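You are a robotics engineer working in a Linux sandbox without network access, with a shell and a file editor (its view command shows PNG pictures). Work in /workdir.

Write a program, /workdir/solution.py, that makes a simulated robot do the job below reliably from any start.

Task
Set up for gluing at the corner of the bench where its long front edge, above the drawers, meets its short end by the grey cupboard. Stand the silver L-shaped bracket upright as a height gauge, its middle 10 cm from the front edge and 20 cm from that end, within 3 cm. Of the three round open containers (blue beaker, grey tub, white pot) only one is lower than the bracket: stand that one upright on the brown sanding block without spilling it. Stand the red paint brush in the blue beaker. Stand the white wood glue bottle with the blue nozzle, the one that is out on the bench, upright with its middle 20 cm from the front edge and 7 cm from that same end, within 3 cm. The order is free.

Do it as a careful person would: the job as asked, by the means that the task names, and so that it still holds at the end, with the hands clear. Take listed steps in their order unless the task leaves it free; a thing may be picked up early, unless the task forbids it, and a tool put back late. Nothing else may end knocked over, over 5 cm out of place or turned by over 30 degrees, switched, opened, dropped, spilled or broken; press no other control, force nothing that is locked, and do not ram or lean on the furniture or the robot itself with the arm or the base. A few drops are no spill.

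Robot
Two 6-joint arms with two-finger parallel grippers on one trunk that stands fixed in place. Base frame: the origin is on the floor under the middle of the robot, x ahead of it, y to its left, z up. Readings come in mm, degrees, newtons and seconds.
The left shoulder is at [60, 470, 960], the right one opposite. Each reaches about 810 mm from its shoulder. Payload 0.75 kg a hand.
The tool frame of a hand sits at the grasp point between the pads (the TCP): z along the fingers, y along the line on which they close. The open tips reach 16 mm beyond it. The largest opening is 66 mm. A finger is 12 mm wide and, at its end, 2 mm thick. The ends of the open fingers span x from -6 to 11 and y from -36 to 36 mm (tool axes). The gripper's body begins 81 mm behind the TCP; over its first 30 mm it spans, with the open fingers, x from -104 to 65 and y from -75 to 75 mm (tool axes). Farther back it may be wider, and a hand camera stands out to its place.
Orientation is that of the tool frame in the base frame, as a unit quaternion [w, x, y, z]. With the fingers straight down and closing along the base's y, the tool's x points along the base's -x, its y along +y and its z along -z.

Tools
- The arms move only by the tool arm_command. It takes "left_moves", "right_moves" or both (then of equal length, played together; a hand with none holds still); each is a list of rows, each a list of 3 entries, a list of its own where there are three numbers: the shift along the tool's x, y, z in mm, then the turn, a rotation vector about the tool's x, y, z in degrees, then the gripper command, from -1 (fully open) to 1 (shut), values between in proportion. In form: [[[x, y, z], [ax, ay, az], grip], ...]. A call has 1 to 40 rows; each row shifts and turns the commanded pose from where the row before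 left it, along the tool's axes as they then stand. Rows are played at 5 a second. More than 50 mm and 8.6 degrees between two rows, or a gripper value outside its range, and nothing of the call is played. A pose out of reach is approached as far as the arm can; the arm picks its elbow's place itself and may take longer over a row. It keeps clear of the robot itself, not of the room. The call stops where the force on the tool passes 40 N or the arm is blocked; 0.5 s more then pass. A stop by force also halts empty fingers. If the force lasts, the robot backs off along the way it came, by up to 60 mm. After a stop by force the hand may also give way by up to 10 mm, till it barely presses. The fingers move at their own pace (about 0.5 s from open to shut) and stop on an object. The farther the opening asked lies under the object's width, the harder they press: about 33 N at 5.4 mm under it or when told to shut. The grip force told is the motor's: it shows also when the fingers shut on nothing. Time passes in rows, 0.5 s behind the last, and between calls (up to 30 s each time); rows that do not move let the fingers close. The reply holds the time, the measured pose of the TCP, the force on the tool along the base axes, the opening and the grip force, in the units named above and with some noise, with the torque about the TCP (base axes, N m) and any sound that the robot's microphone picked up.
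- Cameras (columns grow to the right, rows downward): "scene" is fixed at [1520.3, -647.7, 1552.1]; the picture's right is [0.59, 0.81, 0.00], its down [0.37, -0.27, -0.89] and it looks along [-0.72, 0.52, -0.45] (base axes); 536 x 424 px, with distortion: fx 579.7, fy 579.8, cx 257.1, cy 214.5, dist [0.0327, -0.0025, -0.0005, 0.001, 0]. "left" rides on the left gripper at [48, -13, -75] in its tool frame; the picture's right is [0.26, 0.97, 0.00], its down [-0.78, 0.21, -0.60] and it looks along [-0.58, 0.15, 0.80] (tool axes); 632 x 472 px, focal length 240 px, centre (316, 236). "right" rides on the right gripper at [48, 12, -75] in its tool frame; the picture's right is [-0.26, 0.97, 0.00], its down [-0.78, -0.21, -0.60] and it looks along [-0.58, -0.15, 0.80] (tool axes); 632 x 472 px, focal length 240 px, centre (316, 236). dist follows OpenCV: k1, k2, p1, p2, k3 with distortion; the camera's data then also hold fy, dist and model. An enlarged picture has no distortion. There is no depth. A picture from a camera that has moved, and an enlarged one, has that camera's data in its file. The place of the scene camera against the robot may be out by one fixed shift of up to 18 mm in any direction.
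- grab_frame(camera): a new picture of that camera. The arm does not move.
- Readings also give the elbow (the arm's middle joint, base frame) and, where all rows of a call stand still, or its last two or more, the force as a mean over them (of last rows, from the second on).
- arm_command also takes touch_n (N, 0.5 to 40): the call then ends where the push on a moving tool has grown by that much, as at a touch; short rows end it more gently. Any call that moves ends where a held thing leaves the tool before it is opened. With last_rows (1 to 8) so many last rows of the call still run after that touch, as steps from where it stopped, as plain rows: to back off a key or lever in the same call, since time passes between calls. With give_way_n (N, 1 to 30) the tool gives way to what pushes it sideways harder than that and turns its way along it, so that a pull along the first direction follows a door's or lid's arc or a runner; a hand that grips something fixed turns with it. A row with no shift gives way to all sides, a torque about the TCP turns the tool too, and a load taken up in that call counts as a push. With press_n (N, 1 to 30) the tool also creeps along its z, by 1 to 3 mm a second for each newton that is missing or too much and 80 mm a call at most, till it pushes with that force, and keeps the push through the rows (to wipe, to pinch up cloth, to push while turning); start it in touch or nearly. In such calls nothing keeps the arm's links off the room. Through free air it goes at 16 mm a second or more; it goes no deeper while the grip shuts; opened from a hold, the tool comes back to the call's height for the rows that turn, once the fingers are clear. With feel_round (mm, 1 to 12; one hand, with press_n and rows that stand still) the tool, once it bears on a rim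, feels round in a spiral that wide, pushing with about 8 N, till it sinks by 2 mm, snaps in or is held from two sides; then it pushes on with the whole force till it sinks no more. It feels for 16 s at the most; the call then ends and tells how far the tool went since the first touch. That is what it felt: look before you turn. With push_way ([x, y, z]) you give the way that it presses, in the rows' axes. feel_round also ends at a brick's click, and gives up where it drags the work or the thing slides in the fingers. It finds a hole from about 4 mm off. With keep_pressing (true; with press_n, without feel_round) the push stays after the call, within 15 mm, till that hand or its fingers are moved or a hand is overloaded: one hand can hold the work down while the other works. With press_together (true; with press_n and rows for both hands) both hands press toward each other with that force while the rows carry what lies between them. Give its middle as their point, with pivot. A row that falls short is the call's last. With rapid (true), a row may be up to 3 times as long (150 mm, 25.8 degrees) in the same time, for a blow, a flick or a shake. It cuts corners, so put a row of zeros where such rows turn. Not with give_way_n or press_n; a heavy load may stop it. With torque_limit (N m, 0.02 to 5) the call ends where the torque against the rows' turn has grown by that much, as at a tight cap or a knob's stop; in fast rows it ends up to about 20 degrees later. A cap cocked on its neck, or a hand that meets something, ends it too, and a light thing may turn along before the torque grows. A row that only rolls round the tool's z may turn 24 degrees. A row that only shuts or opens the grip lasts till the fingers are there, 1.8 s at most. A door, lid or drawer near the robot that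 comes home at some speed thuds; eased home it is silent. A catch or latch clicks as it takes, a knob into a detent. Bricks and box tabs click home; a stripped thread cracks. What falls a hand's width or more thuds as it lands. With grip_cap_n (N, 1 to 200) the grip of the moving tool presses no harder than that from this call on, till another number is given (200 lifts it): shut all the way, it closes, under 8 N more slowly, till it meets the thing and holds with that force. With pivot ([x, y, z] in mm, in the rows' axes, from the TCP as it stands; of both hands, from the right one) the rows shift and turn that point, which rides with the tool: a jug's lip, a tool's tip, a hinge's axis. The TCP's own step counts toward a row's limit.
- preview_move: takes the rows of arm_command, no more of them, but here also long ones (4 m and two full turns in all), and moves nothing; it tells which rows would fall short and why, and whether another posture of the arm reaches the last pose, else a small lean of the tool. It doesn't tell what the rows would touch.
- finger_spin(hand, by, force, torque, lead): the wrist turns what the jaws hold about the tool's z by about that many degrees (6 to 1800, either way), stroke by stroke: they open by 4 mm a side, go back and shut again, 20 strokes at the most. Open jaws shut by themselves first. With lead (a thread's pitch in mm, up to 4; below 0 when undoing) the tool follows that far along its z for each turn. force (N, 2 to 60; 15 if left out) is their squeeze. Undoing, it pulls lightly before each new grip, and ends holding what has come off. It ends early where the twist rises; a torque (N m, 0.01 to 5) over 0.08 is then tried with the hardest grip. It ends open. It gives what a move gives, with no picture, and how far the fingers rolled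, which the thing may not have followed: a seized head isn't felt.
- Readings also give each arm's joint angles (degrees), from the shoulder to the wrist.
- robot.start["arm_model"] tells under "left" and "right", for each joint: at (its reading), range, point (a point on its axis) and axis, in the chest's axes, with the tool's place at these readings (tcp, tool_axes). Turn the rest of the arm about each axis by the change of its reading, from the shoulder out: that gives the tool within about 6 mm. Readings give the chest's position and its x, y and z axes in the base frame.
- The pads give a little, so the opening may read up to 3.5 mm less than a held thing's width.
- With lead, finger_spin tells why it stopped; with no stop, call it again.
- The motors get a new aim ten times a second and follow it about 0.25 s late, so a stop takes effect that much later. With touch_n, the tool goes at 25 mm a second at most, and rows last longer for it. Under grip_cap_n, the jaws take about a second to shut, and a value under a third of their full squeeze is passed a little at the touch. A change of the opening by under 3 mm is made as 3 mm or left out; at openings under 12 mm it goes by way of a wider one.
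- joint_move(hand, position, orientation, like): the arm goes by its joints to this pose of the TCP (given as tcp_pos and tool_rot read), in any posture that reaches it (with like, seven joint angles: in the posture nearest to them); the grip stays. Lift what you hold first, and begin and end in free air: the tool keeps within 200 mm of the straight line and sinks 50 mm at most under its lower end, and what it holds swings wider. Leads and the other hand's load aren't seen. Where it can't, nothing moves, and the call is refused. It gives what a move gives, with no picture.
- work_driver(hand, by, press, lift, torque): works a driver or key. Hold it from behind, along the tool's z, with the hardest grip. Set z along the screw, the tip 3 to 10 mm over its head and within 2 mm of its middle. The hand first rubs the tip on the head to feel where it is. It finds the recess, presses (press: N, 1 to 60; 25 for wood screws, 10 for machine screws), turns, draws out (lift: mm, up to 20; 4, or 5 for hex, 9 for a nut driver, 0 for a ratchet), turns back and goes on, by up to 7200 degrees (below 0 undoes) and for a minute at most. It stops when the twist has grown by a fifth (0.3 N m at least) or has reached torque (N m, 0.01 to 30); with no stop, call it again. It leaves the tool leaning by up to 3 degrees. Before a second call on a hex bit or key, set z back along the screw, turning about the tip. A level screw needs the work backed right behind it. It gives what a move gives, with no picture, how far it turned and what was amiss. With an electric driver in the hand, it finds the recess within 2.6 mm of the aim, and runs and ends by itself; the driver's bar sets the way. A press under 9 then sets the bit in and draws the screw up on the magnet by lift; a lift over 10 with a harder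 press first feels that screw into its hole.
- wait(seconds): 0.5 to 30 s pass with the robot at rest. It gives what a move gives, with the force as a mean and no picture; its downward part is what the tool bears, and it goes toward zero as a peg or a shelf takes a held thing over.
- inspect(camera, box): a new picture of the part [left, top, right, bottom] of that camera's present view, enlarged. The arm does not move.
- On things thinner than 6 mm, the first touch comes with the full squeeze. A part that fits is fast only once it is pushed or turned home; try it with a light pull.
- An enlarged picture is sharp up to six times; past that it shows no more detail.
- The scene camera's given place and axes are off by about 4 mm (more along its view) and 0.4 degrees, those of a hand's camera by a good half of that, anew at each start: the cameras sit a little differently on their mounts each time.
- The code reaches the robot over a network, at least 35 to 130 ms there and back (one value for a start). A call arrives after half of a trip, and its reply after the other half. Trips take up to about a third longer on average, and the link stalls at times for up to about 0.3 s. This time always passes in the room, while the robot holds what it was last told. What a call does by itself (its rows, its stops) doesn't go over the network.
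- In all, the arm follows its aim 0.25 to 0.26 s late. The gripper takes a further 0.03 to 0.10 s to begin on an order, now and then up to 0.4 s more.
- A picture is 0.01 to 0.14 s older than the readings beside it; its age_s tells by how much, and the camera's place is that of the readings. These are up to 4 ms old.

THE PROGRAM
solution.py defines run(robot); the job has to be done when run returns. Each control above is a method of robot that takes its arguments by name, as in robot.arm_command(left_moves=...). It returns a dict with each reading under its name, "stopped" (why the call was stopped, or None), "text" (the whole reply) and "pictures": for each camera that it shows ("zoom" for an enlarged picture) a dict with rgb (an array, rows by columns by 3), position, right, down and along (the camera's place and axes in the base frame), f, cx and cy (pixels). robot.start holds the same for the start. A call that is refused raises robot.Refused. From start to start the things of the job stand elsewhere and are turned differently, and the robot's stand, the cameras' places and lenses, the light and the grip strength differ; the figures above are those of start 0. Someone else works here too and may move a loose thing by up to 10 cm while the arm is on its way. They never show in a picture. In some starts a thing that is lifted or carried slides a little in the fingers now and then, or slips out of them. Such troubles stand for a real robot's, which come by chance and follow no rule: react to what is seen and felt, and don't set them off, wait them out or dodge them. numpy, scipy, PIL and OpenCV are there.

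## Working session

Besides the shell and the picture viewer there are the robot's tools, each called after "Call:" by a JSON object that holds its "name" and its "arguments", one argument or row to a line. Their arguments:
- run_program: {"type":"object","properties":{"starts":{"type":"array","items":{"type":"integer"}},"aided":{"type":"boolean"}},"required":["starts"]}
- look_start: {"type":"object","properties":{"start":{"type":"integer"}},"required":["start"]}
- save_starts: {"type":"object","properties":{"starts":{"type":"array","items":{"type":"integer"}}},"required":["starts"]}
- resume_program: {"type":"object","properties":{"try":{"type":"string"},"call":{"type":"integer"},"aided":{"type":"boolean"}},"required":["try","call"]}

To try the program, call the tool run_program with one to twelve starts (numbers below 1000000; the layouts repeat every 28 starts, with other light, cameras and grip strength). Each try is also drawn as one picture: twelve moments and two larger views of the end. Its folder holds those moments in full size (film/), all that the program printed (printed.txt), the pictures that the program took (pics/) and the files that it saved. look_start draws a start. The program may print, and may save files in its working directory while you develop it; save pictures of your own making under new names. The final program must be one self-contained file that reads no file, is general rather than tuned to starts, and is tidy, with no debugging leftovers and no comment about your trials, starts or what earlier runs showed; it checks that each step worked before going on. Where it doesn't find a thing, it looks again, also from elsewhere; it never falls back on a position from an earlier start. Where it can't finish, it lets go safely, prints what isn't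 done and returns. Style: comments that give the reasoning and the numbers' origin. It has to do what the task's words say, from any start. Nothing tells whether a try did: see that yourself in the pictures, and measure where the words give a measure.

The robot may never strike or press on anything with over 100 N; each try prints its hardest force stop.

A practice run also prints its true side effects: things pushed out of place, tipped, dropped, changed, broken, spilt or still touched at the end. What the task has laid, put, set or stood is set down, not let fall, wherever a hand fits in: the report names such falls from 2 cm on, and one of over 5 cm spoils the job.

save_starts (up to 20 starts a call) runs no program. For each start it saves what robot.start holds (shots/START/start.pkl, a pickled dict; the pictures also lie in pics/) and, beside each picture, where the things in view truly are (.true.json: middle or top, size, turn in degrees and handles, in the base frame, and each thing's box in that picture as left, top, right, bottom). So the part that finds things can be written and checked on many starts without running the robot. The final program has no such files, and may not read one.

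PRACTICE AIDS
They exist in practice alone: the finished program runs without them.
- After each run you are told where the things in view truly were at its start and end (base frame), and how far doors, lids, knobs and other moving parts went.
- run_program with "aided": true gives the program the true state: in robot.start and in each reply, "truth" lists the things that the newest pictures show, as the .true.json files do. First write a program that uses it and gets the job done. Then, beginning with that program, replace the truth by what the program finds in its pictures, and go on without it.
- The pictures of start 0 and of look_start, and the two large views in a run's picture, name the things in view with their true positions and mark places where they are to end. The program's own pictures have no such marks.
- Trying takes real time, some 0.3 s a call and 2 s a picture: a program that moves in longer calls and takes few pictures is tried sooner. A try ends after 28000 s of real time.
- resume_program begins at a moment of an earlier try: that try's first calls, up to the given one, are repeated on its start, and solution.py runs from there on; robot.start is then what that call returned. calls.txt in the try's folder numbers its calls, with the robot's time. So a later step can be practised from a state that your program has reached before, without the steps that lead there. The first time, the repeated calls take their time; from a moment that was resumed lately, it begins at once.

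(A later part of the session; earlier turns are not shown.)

Call:
{"name": "run_program", "arguments": {
  "starts": [1000,1001,1002,1003,1004,1005,1006,1007,1008,1009],
  "aided": false
}}

```text
start 1000: the program ran to its end; ended at 380 s after 298 calls; force stops 0; side effects: none; picture: runs/023_start1000/film.png
truly, at the start (base frame, mm): angle bracket middle [525.0, 241.0, 880.0], turned 74.0 degrees; workbench top top [1168.0, -317.0, 850.0], turned -135.0 degrees; glue pot middle [477.0, 75.0, 870.0], turned 40.0 degrees; sanding block middle [339.0, 66.0, 865.0], turned 147.0 degrees; paint brush middle [541.0, -166.0, 857.0], turned -98.0 degrees; water beaker middle [634.0, 83.0, 890.0], turned -41.0 degrees; glue bottle middle [643.0, 228.0, 937.0], turned -144.0 degrees; hand vacuum power button middle [244.0, 912.0, 952.0], slid to -0.0 (shut 0.0, open 2.0); frontless drawer box middle [424.0, 707.0, 863.0], turned -135.0 degrees; hand vacuum middle [179.0, 958.0, 876.0], turned -35.0 degrees; drawer box right wheel middle [416.0, 506.0, 842.0], turned to 0.0 degrees (shut 0.0, open 360.0); glue tub middle [629.0, -35.0, 893.0], turned -135.0 degrees; drawer box left wheel middle [625.0, 716.0, 842.0], turned to 0.0 degrees (shut 0.0, open 360.0)
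truly, at the end (base frame, mm): angle bracket middle [464.0, -34.0, 880.0], turned 30.0 degrees; workbench top top [1168.0, -317.0, 850.0], turned -135.0 degrees; glue pot middle [340.0, 62.0, 900.0], turned 10.0 degrees; sanding block middle [339.0, 66.0, 865.0], turned 147.0 degrees; paint brush middle [626.0, 61.0, 936.0], turned 67.0 degrees; water beaker middle [634.0, 83.0, 890.0], turned -41.0 degrees; glue bottle middle [444.0, 130.0, 937.0], turned -178.0 degrees; drawer box right wheel middle [416.0, 506.0, 842.0], turned to 0.0 degrees (shut 0.0, open 360.0); glue tub middle [629.0, -35.0, 893.0], turned -135.0 degrees
truly, parts that move: hand vacuum power button slides from 0 (shut) to 2 (open) mm: -0 at the start, -0 to -0 on the way, -0 at the end; drawer box right wheel turns from 0 (shut) to 360 (open) degrees: 0 at the start, 0 to 0 on the way, 0 at the end; drawer box left wheel turns from 0 (shut) to 360 (open) degrees: 0 at the start, 0 to 0 on the way, 0 at the end; mirror panel turns from 0 (shut) to 50 (open) degrees: 0 at the start, 0 to 0 on the way, 0 at the end; mirror light key slides from 0 (shut) to 3 (open) mm: -0 at the start, -0 to -0 on the way, -0 at the end
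The job is done.

start 1001: the program ran to its end; ended at 470 s after 361 calls; force stops 0; side effects: none; picture: runs/023_start1001/film.png
truly, at the start (base frame, mm): angle bracket middle [479.0, 262.0, 880.0], turned -150.0 degrees; workbench top top [1168.0, -246.0, 850.0], turned -135.0 degrees; glue pot middle [433.0, 184.0, 870.0], turned 36.0 degrees; sanding block middle [338.0, 136.0, 865.0], turned -43.0 degrees; paint brush middle [689.0, -127.0, 857.0], turned -143.0 degrees; water beaker middle [566.0, 177.0, 890.0], turned 99.0 degrees; glue bottle middle [609.0, 347.0, 937.0], turned 34.0 degrees; drawer box right wheel middle [416.0, 577.0, 842.0], turned to 0.0 degrees (shut 0.0, open 360.0)
truly, at the end (base frame, mm): angle bracket middle [462.0, 34.0, 880.0], turned -180.0 degrees; workbench top top [1168.0, -246.0, 850.0], turned -135.0 degrees; glue pot middle [338.0, 132.0, 900.0], turned 16.0 degrees; sanding block middle [338.0, 136.0, 865.0], turned -43.0 degrees; paint brush middle [571.0, 155.0, 936.0], turned 104.0 degrees; water beaker middle [566.0, 177.0, 890.0], turned 99.0 degrees; glue bottle middle [441.0, 200.0, 937.0], turned -1.0 degrees; drawer box right wheel middle [416.0, 577.0, 842.0], turned to 0.0 degrees (shut 0.0, open 360.0)
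truly, parts that move: drawer box right wheel turns from 0 (shut) to 360 (open) degrees: 0 at the start, 0 to 0 on the way, 0 at the end; mirror panel turns from 0 (shut) to 50 (open) degrees: 0 at the start, 0 to 0 on the way, 0 at the end; mirror light key slides from 0 (shut) to 3 (open) mm: -0 at the start, -0 to -0 on the way, -0 at the end; left bench drawer slides from 0 (shut) to 380 (open) mm: 0 at the start, 0 to 0 on the way, 0 at the end
Trouble: the pot is no longer seen in its place
The job is done.

start 1002: the program ran to its end; ended at 414 s after 316 calls; force stops 0; side effects: none; picture: runs/023_start1002/film.png
truly, at the start (base frame, mm): angle bracket middle [499.0, 233.0, 880.0], turned -35.0 degrees; workbench top top [1168.0, -317.0, 850.0], turned -135.0 degrees; glue pot middle [443.0, 96.0, 870.0], turned 125.0 degrees; sanding block middle [320.0, 36.0, 865.0], turned 19.0 degrees; paint brush middle [671.0, -189.0, 857.0], turned -49.0 degrees; water beaker middle [582.0, 93.0, 890.0], turned 97.0 degrees; glue bottle middle [639.0, 175.0, 937.0], turned -26.0 degrees; glue tub middle [629.0, -35.0, 893.0], turned -135.0 degrees; drawer box right wheel middle [416.0, 506.0, 842.0], turned to 0.0 degrees (shut 0.0, open 360.0)
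truly, at the end (base frame, mm): angle bracket middle [462.0, -36.0, 880.0], turned 0.0 degrees; workbench top top [1168.0, -317.0, 850.0], turned -135.0 degrees; glue pot middle [323.0, 38.0, 900.0], turned 106.0 degrees; sanding block middle [320.0, 36.0, 865.0], turned 19.0 degrees; paint brush middle [576.0, 70.0, 936.0], turned 73.0 degrees; water beaker middle [582.0, 92.0, 890.0], turned 97.0 degrees; glue bottle middle [444.0, 128.0, 937.0], turned -58.0 degrees; drawer box right wheel middle [416.0, 506.0, 842.0], turned to 0.0 degrees (shut 0.0, open 360.0); glue tub middle [629.0, -35.0, 893.0], turned -135.0 degrees; frontless drawer box middle [424.0, 707.0, 863.0], turned -135.0 degrees
truly, parts that move: drawer box right wheel turns from 0 (shut) to 360 (open) degrees: 0 at the start, 0 to 0 on the way, 0 at the end; mirror panel turns from 0 (shut) to 50 (open) degrees: 0 at the start, 0 to 0 on the way, 0 at the end; left bench drawer slides from 0 (shut) to 380 (open) mm: 0 at the start, 0 to 0 on the way, 0 at the end; mirror light key slides from 0 (shut) to 3 (open) mm: -0 at the start, -0 to -0 on the way, -0 at the end
Trouble: the bracket has moved
The job is done.

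start 1003: the program ran to its end; ended at 366 s after 303 calls; force stops 0; side effects: none; picture: runs/023_start1003/film.png
truly, at the start (base frame, mm): angle bracket middle [526.0, 218.0, 880.0], turned -119.0 degrees; workbench top top [1168.0, -246.0, 850.0], turned -135.0 degrees; glue pot middle [414.0, 190.0, 870.0], turned 55.0 degrees; sanding block middle [313.0, 104.0, 865.0], turned -134.0 degrees; paint brush middle [613.0, -190.0, 857.0], turned -43.0 degrees; water beaker middle [596.0, 144.0, 890.0], turned 163.0 degrees; glue bottle middle [645.0, 267.0, 937.0], turned -40.0 degrees; glue tub middle [629.0, 35.0, 893.0], turned -135.0 degrees
truly, at the end (base frame, mm): angle bracket middle [461.0, 33.0, 880.0], turned -136.0 degrees; workbench top top [1168.0, -246.0, 850.0], turned -135.0 degrees; glue pot middle [312.0, 102.0, 900.0], turned 25.0 degrees; sanding block middle [313.0, 104.0, 865.0], turned -134.0 degrees; paint brush middle [609.0, 124.0, 936.0], turned 123.0 degrees; water beaker middle [596.0, 144.0, 890.0], turned 163.0 degrees; glue bottle middle [441.0, 199.0, 937.0], turned -75.0 degrees; drawer box right wheel middle [416.0, 577.0, 842.0], turned to 0.0 degrees (shut 0.0, open 360.0)
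truly, parts that move: drawer box right wheel turns from 0 (shut) to 360 (open) degrees: 0 at the start, 0 to 0 on the way, 0 at the end; mirror panel turns from 0 (shut) to 50 (open) degrees: 0 at the start, 0 to 0 on the way, 0 at the end; mirror light key slides from 0 (shut) to 3 (open) mm: -0 at the start, -0 to -0 on the way, -0 at the end; left bench drawer slides from 0 (shut) to 380 (open) mm: 0 at the start, 0 to 0 on the way, 0 at the end
The job is done.

start 1004: the program ran to its end; ended at 602 s after 471 calls; force stops 0; side effects: none; picture: runs/023_start1004/film.png
truly, at the start (base frame, mm): angle bracket middle [494.0, 245.0, 880.0], turned 49.0 degrees; workbench top top [1168.0, -317.0, 850.0], turned -135.0 degrees; glue pot middle [419.0, 118.0, 870.0], turned 50.0 degrees; sanding block middle [334.0, 45.0, 865.0], turned 1.0 degrees; paint brush middle [579.0, -224.0, 857.0], turned 142.0 degrees; water beaker middle [526.0, 38.0, 890.0], turned 149.0 degrees; glue bottle middle [660.0, 169.0, 937.0], turned 141.0 degrees; glue tub middle [629.0, -35.0, 893.0], turned -135.0 degrees
truly, at the end (base frame, mm): angle bracket middle [462.0, -37.0, 880.0], turned 30.0 degrees; workbench top top [1168.0, -317.0, 850.0], turned -135.0 degrees; glue pot middle [332.0, 37.0, 900.0], turned 21.0 degrees; sanding block middle [334.0, 45.0, 865.0], turned 1.0 degrees; paint brush middle [531.0, 16.0, 936.0], turned 101.0 degrees; water beaker middle [526.0, 38.0, 890.0], turned 150.0 degrees; glue bottle middle [439.0, 124.0, 937.0], turned 167.0 degrees; drawer box right wheel middle [416.0, 506.0, 842.0], turned to 0.0 degrees (shut 0.0, open 360.0); glue tub middle [629.0, -35.0, 893.0], turned -135.0 degrees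; frontless drawer box middle [424.0, 707.0, 863.0], turned -135.0 degrees
truly, parts that move: drawer box right wheel turns from 0 (shut) to 360 (open) degrees: 0 at the start, 0 to 0 on the way, 0 at the end; mirror panel turns from 0 (shut) to 50 (open) degrees: 0 at the start, 0 to 0 on the way, 0 at the end; mirror light key slides from 0 (shut) to 3 (open) mm: -0 at the start, -0 to -0 on the way, -0 at the end
Trouble: the pot is no longer seen in its place
Trouble: the pot is no longer seen in its place
Trouble: the brush has moved
Trouble: the brush has slid in the fingers
The job is done.

start 1005: the program ran to its end; ended at 410 s after 307 calls; force stops 0; side effects: none; picture: runs/023_start1005/film.png
truly, at the start (base frame, mm): angle bracket middle [528.0, 182.0, 880.0], turned 171.0 degrees; workbench top top [1203.0, -352.0, 850.0], turned -135.0 degrees; glue pot middle [450.0, 127.0, 870.0], turned -141.0 degrees; sanding block middle [388.0, 32.0, 865.0], turned 133.0 degrees; paint brush middle [711.0, -233.0, 857.0], turned 132.0 degrees; water beaker middle [544.0, 29.0, 890.0], turned 117.0 degrees; glue bottle middle [651.0, 172.0, 937.0], turned 20.0 degrees; drawer box right wheel middle [451.0, 471.0, 842.0], turned to 0.0 degrees (shut 0.0, open 360.0)
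truly, at the end (base frame, mm): angle bracket middle [490.0, -74.0, 880.0], turned -120.0 degrees; workbench top top [1203.0, -352.0, 850.0], turned -135.0 degrees; glue pot middle [391.0, 29.0, 900.0], turned -151.0 degrees; sanding block middle [388.0, 32.0, 865.0], turned 133.0 degrees; paint brush middle [532.0, 9.0, 936.0], turned 61.0 degrees; water beaker middle [544.0, 29.0, 890.0], turned 117.0 degrees; glue bottle middle [478.0, 92.0, 937.0], turned -14.0 degrees; drawer box right wheel middle [451.0, 471.0, 842.0], turned to 0.0 degrees (shut 0.0, open 360.0); glue tub middle [665.0, -71.0, 893.0], turned -135.0 degrees; frontless drawer box middle [460.0, 672.0, 863.0], turned -135.0 degrees
truly, parts that move: drawer box right wheel turns from 0 (shut) to 360 (open) degrees: 0 at the start, 0 to 0 on the way, 0 at the end; mirror panel turns from 0 (shut) to 50 (open) degrees: 0 at the start, 0 to 0 on the way, 0 at the end; mirror light key slides from 0 (shut) to 3 (open) mm: -0 at the start, -0 to -0 on the way, -0 at the end; left bench drawer slides from 0 (shut) to 380 (open) mm: 0 at the start, 0 to 0 on the way, 0 at the end; right cam lock turns from 0 (shut) to 185 (open) degrees: 0 at the start, 0 to 0 on the way, 0 at the end
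The job is done.

start 1006: the program ran to its end; ended at 361 s after 278 calls; force stops 0; side effects: none; picture: runs/023_start1006/film.png
truly, at the start (base frame, mm): angle bracket middle [481.0, 214.0, 880.0], turned 112.0 degrees; workbench top top [1168.0, -317.0, 850.0], turned -135.0 degrees; glue pot middle [411.0, 127.0, 870.0], turned -147.0 degrees; sanding block middle [335.0, 48.0, 865.0], turned -32.0 degrees; paint brush middle [531.0, -186.0, 857.0], turned -35.0 degrees; water beaker middle [535.0, 74.0, 890.0], turned 72.0 degrees; glue bottle middle [677.0, 163.0, 937.0], turned -88.0 degrees; glue tub middle [629.0, -35.0, 893.0], turned -135.0 degrees
truly, at the end (base frame, mm): angle bracket middle [467.0, -34.0, 880.0], turned 74.0 degrees; workbench top top [1168.0, -317.0, 850.0], turned -135.0 degrees; glue pot middle [337.0, 48.0, 900.0], turned -165.0 degrees; sanding block middle [335.0, 48.0, 865.0], turned -32.0 degrees; paint brush middle [513.0, 64.0, 936.0], turned 29.0 degrees; water beaker middle [533.0, 75.0, 890.0], turned 73.0 degrees; glue bottle middle [444.0, 132.0, 937.0], turned -130.0 degrees; drawer box right wheel middle [416.0, 506.0, 842.0], turned to 0.0 degrees (shut 0.0, open 360.0); glue tub middle [629.0, -35.0, 893.0], turned -135.0 degrees
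truly, parts that move: drawer box right wheel turns from 0 (shut) to 360 (open) degrees: 0 at the start, 0 to 0 on the way, 0 at the end; mirror panel turns from 0 (shut) to 50 (open) degrees: 0 at the start, 0 to 0 on the way, 0 at the end; left bench drawer slides from 0 (shut) to 380 (open) mm: 0 at the start, 0 to 0 on the way, 0 at the end; mirror light key slides from 0 (shut) to 3 (open) mm: -0 at the start, -0 to -0 on the way, -0 at the end
Trouble: the bracket has moved
The job is done.

start 1007: the program ran to its end; ended at 370 s after 297 calls; force stops 0; side effects: none; picture: runs/023_start1007/film.png
truly, at the start (base frame, mm): angle bracket middle [495.0, 198.0, 880.0], turned -135.0 degrees; workbench top top [1168.0, -317.0, 850.0], turned -135.0 degrees; glue pot middle [403.0, 136.0, 870.0], turned -141.0 degrees; sanding block middle [355.0, 4.0, 865.0], turned 120.0 degrees; paint brush middle [643.0, -173.0, 857.0], turned -133.0 degrees; water beaker middle [520.0, 27.0, 890.0], turned 26.0 degrees; glue bottle middle [596.0, 254.0, 937.0], turned 120.0 degrees; glue tub middle [629.0, -35.0, 893.0], turned -135.0 degrees; drawer box right wheel middle [416.0, 506.0, 842.0], turned to 0.0 degrees (shut 0.0, open 360.0)
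truly, at the end (base frame, mm): angle bracket middle [462.0, -36.0, 880.0], turned -91.0 degrees; workbench top top [1168.0, -317.0, 850.0], turned -135.0 degrees; glue pot middle [355.0, 3.0, 900.0], turned -151.0 degrees; sanding block middle [355.0, 4.0, 865.0], turned 120.0 degrees; paint brush middle [514.0, 5.0, 936.0], turned 75.0 degrees; water beaker middle [520.0, 27.0, 890.0], turned 26.0 degrees; glue bottle middle [443.0, 130.0, 937.0], turned 86.0 degrees; drawer box right wheel middle [416.0, 506.0, 842.0], turned to 0.0 degrees (shut 0.0, open 360.0); glue tub middle [629.0, -35.0, 893.0], turned -135.0 degrees
truly, parts that move: drawer box right wheel turns from 0 (shut) to 360 (open) degrees: 0 at the start, 0 to 0 on the way, 0 at the end; mirror panel turns from 0 (shut) to 50 (open) degrees: 0 at the start, 0 to 0 on the way, 0 at the end; left bench drawer slides from 0 (shut) to 380 (open) mm: 0 at the start, 0 to 0 on the way, 0 at the end; mirror light key slides from 0 (shut) to 3 (open) mm: -0 at the start, -0 to -0 on the way, -0 at the end
The job is done.

start 1008: the program ran to its end; ended at 379 s after 292 calls; force stops 0; side effects: none; picture: runs/023_start1008/film.png
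truly, at the start (base frame, mm): angle bracket middle [585.0, 124.0, 880.0], turned 30.0 degrees; workbench top top [1203.0, -352.0, 850.0], turned -135.0 degrees; glue pot middle [436.0, 97.0, 870.0], turned -128.0 degrees; sanding block middle [368.0, -50.0, 865.0], turned -46.0 degrees; paint brush middle [747.0, -239.0, 857.0], turned -160.0 degrees; water beaker middle [617.0, 30.0, 890.0], turned -103.0 degrees; glue bottle middle [694.0, 148.0, 937.0], turned -33.0 degrees; hand vacuum power button middle [280.0, 877.0, 952.0], slid to -0.0 (shut 0.0, open 2.0); frontless drawer box middle [460.0, 672.0, 863.0], turned -135.0 degrees; hand vacuum middle [214.0, 923.0, 876.0], turned -35.0 degrees; drawer box right wheel middle [451.0, 471.0, 842.0], turned to 0.0 degrees (shut 0.0, open 360.0)
truly, at the end (base frame, mm): angle bracket middle [500.0, -71.0, 880.0], turned 15.0 degrees; workbench top top [1203.0, -352.0, 850.0], turned -135.0 degrees; glue pot middle [373.0, -52.0, 900.0], turned -128.0 degrees; sanding block middle [368.0, -50.0, 865.0], turned -46.0 degrees; paint brush middle [605.0, 11.0, 936.0], turned 56.0 degrees; water beaker middle [617.0, 30.0, 890.0], turned -103.0 degrees; glue bottle middle [478.0, 95.0, 937.0], turned -67.0 degrees; drawer box right wheel middle [451.0, 471.0, 842.0], turned to 0.0 degrees (shut 0.0, open 360.0); glue tub middle [665.0, -71.0, 893.0], turned -135.0 degrees; frontless drawer box middle [460.0, 672.0, 863.0], turned -135.0 degrees
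truly, parts that move: hand vacuum power button slides from 0 (shut) to 2 (open) mm: -0 at the start, -0 to -0 on the way, -0 at the end; drawer box right wheel turns from 0 (shut) to 360 (open) degrees: 0 at the start, 0 to 0 on the way, 0 at the end; mirror panel turns from 0 (shut) to 50 (open) degrees: 0 at the start, 0 to 0 on the way, 0 at the end; mirror light key slides from 0 (shut) to 3 (open) mm: -0 at the start, -0 to -0 on the way, -0 at the end
The job is done.

start 1009: the program ran to its end; ended at 398 s after 300 calls; force stops 0; side effects: none; picture: runs/023_start1009/film.png
truly, at the start (base frame, mm): angle bracket middle [508.0, 230.0, 880.0], turned -46.0 degrees; workbench top top [1168.0, -317.0, 850.0], turned -135.0 degrees; glue pot middle [438.0, 139.0, 870.0], turned 51.0 degrees; sanding block middle [307.0, 48.0, 865.0], turned 58.0 degrees; paint brush middle [577.0, -170.0, 857.0], turned 170.0 degrees; water beaker middle [614.0, 89.0, 890.0], turned 25.0 degrees; glue bottle middle [605.0, 217.0, 937.0], turned 65.0 degrees; glue tub middle [629.0, -35.0, 893.0], turned -135.0 degrees; drawer box right wheel middle [416.0, 506.0, 842.0], turned to 0.0 degrees (shut 0.0, open 360.0)
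truly, at the end (base frame, mm): angle bracket middle [464.0, -35.0, 880.0], turned -104.0 degrees; workbench top top [1168.0, -317.0, 850.0], turned -135.0 degrees; glue pot middle [301.0, 43.0, 900.0], turned 23.0 degrees; sanding block middle [305.0, 50.0, 865.0], turned 60.0 degrees; paint brush middle [609.0, 67.0, 936.0], turned 79.0 degrees; water beaker middle [613.0, 89.0, 890.0], turned 25.0 degrees; glue bottle middle [443.0, 129.0, 937.0], turned 37.0 degrees; drawer box right wheel middle [416.0, 506.0, 842.0], turned to 0.0 degrees (shut 0.0, open 360.0); glue tub middle [629.0, -35.0, 893.0], turned -135.0 degrees; frontless drawer box middle [424.0, 707.0, 863.0], turned -135.0 degrees
truly, parts that move: drawer box right wheel turns from 0 (shut) to 360 (open) degrees: 0 at the start, 0 to 0 on the way, 0 at the end; mirror panel turns from 0 (shut) to 50 (open) degrees: 0 at the start, 0 to 0 on the way, 0 at the end; left bench drawer slides from 0 (shut) to 380 (open) mm: 0 at the start, 0 to 0 on the way, 0 at the end
The job is done.
```

```bash
cd /workdir; cmp solution.py sol_final1.py && echo same; wc -l solution.py; ls runs | tail -20; ls runs/023_start1004 runs/023_start1004/pics | head -150; cat runs/023_start1004/printed.txt; cat runs/023_start1001/printed.txt
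```

```text
same
1805 solution.py
022_start54
022_start55
022_start56
022_start57
022_start58
022_start59
022_start60
022_start61
022_start62
022_start63
023_start1000
023_start1001
023_start1002
023_start1003
023_start1004
023_start1005
023_start1006
023_start1007
023_start1008
023_start1009
runs/023_start1004:
calls.txt
film
film.png
pics
printed.txt
solution.py

runs/023_start1004/pics:
000_left.json
000_left.png
000_right.json
000_right.png
000_scene.json
000_scene.png
008_left.json
008_left.png
009_zoom.json
009_zoom.png
010_zoom.json
010_zoom.png
011_zoom.json
011_zoom.png
013_left.json
013_left.png
014_zoom.json
014_zoom.png
015_zoom.json
015_zoom.png
016_zoom.json
016_zoom.png
019_left.json
019_left.png
020_zoom.json
020_zoom.png
021_zoom.json
021_zoom.png
022_zoom.json
022_zoom.png
024_left.json
024_left.png
025_zoom.json
025_zoom.png
026_zoom.json
026_zoom.png
027_zoom.json
027_zoom.png
031_left.json
031_left.png
032_zoom.json
032_zoom.png
033_zoom.json
033_zoom.png
034_zoom.json
034_zoom.png
036_left.json
036_left.png
037_zoom.json
037_zoom.png
038_zoom.json
038_zoom.png
039_zoom.json
039_zoom.png
042_left.json
042_left.png
043_zoom.json
043_zoom.png
044_zoom.json
044_zoom.png
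045_zoom.json
045_zoom.png
050_right.json
050_right.png
051_zoom.json
051_zoom.png
052_zoom.json
052_zoom.png
053_zoom.json
053_zoom.png
056_right.json
056_right.png
057_zoom.json
057_zoom.png
058_zoom.json
058_zoom.png
059_zoom.json
059_zoom.png
061_right.json
061_right.png
062_zoom.json
062_zoom.png
063_zoom.json
063_zoom.png
064_zoom.json
064_zoom.png
067_right.json
067_right.png
068_zoom.json
068_zoom.png
069_zoom.json
069_zoom.png
070_zoom.json
070_zoom.png
072_right.json
072_right.png
073_zoom.json
073_zoom.png
074_zoom.json
074_zoom.png
075_zoom.json
075_zoom.png
076_left.json
076_left.png
078_zoom.json
078_zoom.png
079_right.json
079_right.png
080_zoom.json
080_zoom.png
085_left.json
085_left.png
086_zoom.json
086_zoom.png
087_right.json
087_right.png
088_zoom.json
088_zoom.png
090_left.json
090_left.png
091_zoom.json
091_zoom.png
092_right.json
092_right.png
093_zoom.json
093_zoom.png
095_left.json
095_left.png
096_zoom.json
096_zoom.png
097_right.json
097_right.png
098_zoom.json
098_zoom.png
103_left.json
103_left.png
104_zoom.json
104_zoom.png
105_right.json
105_right.png
106_zoom.json
Trouble: the pot is no longer seen in its place
Trouble: the pot is no longer seen in its place
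Trouble: the brush has moved
Trouble: the brush has slid in the fingers
The job is done.
Trouble: the pot is no longer seen in its place
The job is done.
```

```bash
cd /workdir; ls src dev; wc -l src/*
```

```text
dev:
a.png
an1.py
an2.py
ba.py
base0.py
c1.py
c2.py
c3.py
c4.py
conv7.py
design.py
design2.py
dips.py
ed.py
f1.py
f2.py
fake.py
fake2.py
final_run.py
fitstat.py
gaps.py
h2.py
hold.py
holdrun.sh
holdsum.py
k0.py
kin0.py
lib.py
lint.py
m_right.png
m_scene.png
mem.py
moves.py
off.py
p
pb.py
pb.sh
pbs.py
pv.py
reg0.py
reg1.py
rp.py
run_dev.py
run_survey.py
sabotage.py
show.py
t1.py
t10.py
t11.py
t12.py
t13.py
t2.py
t3.py
t4.py
t5.py
t6.py
t7.py
t8.py
t8s.py
t9.py
tab.py
tab2.py
tones.py
tr.py
v1.py
v2.py

src:
a_geom.py
b_things.py
c_arm.py
d_eyes.py
e_find.py
f_plan.py
g_scene.py
h_job.py
  164 src/a_geom.py
  143 src/b_things.py
  172 src/c_arm.py
  250 src/d_eyes.py
  195 src/e_find.py
  118 src/f_plan.py
  187 src/g_scene.py
  592 src/h_job.py
 1821 total
```

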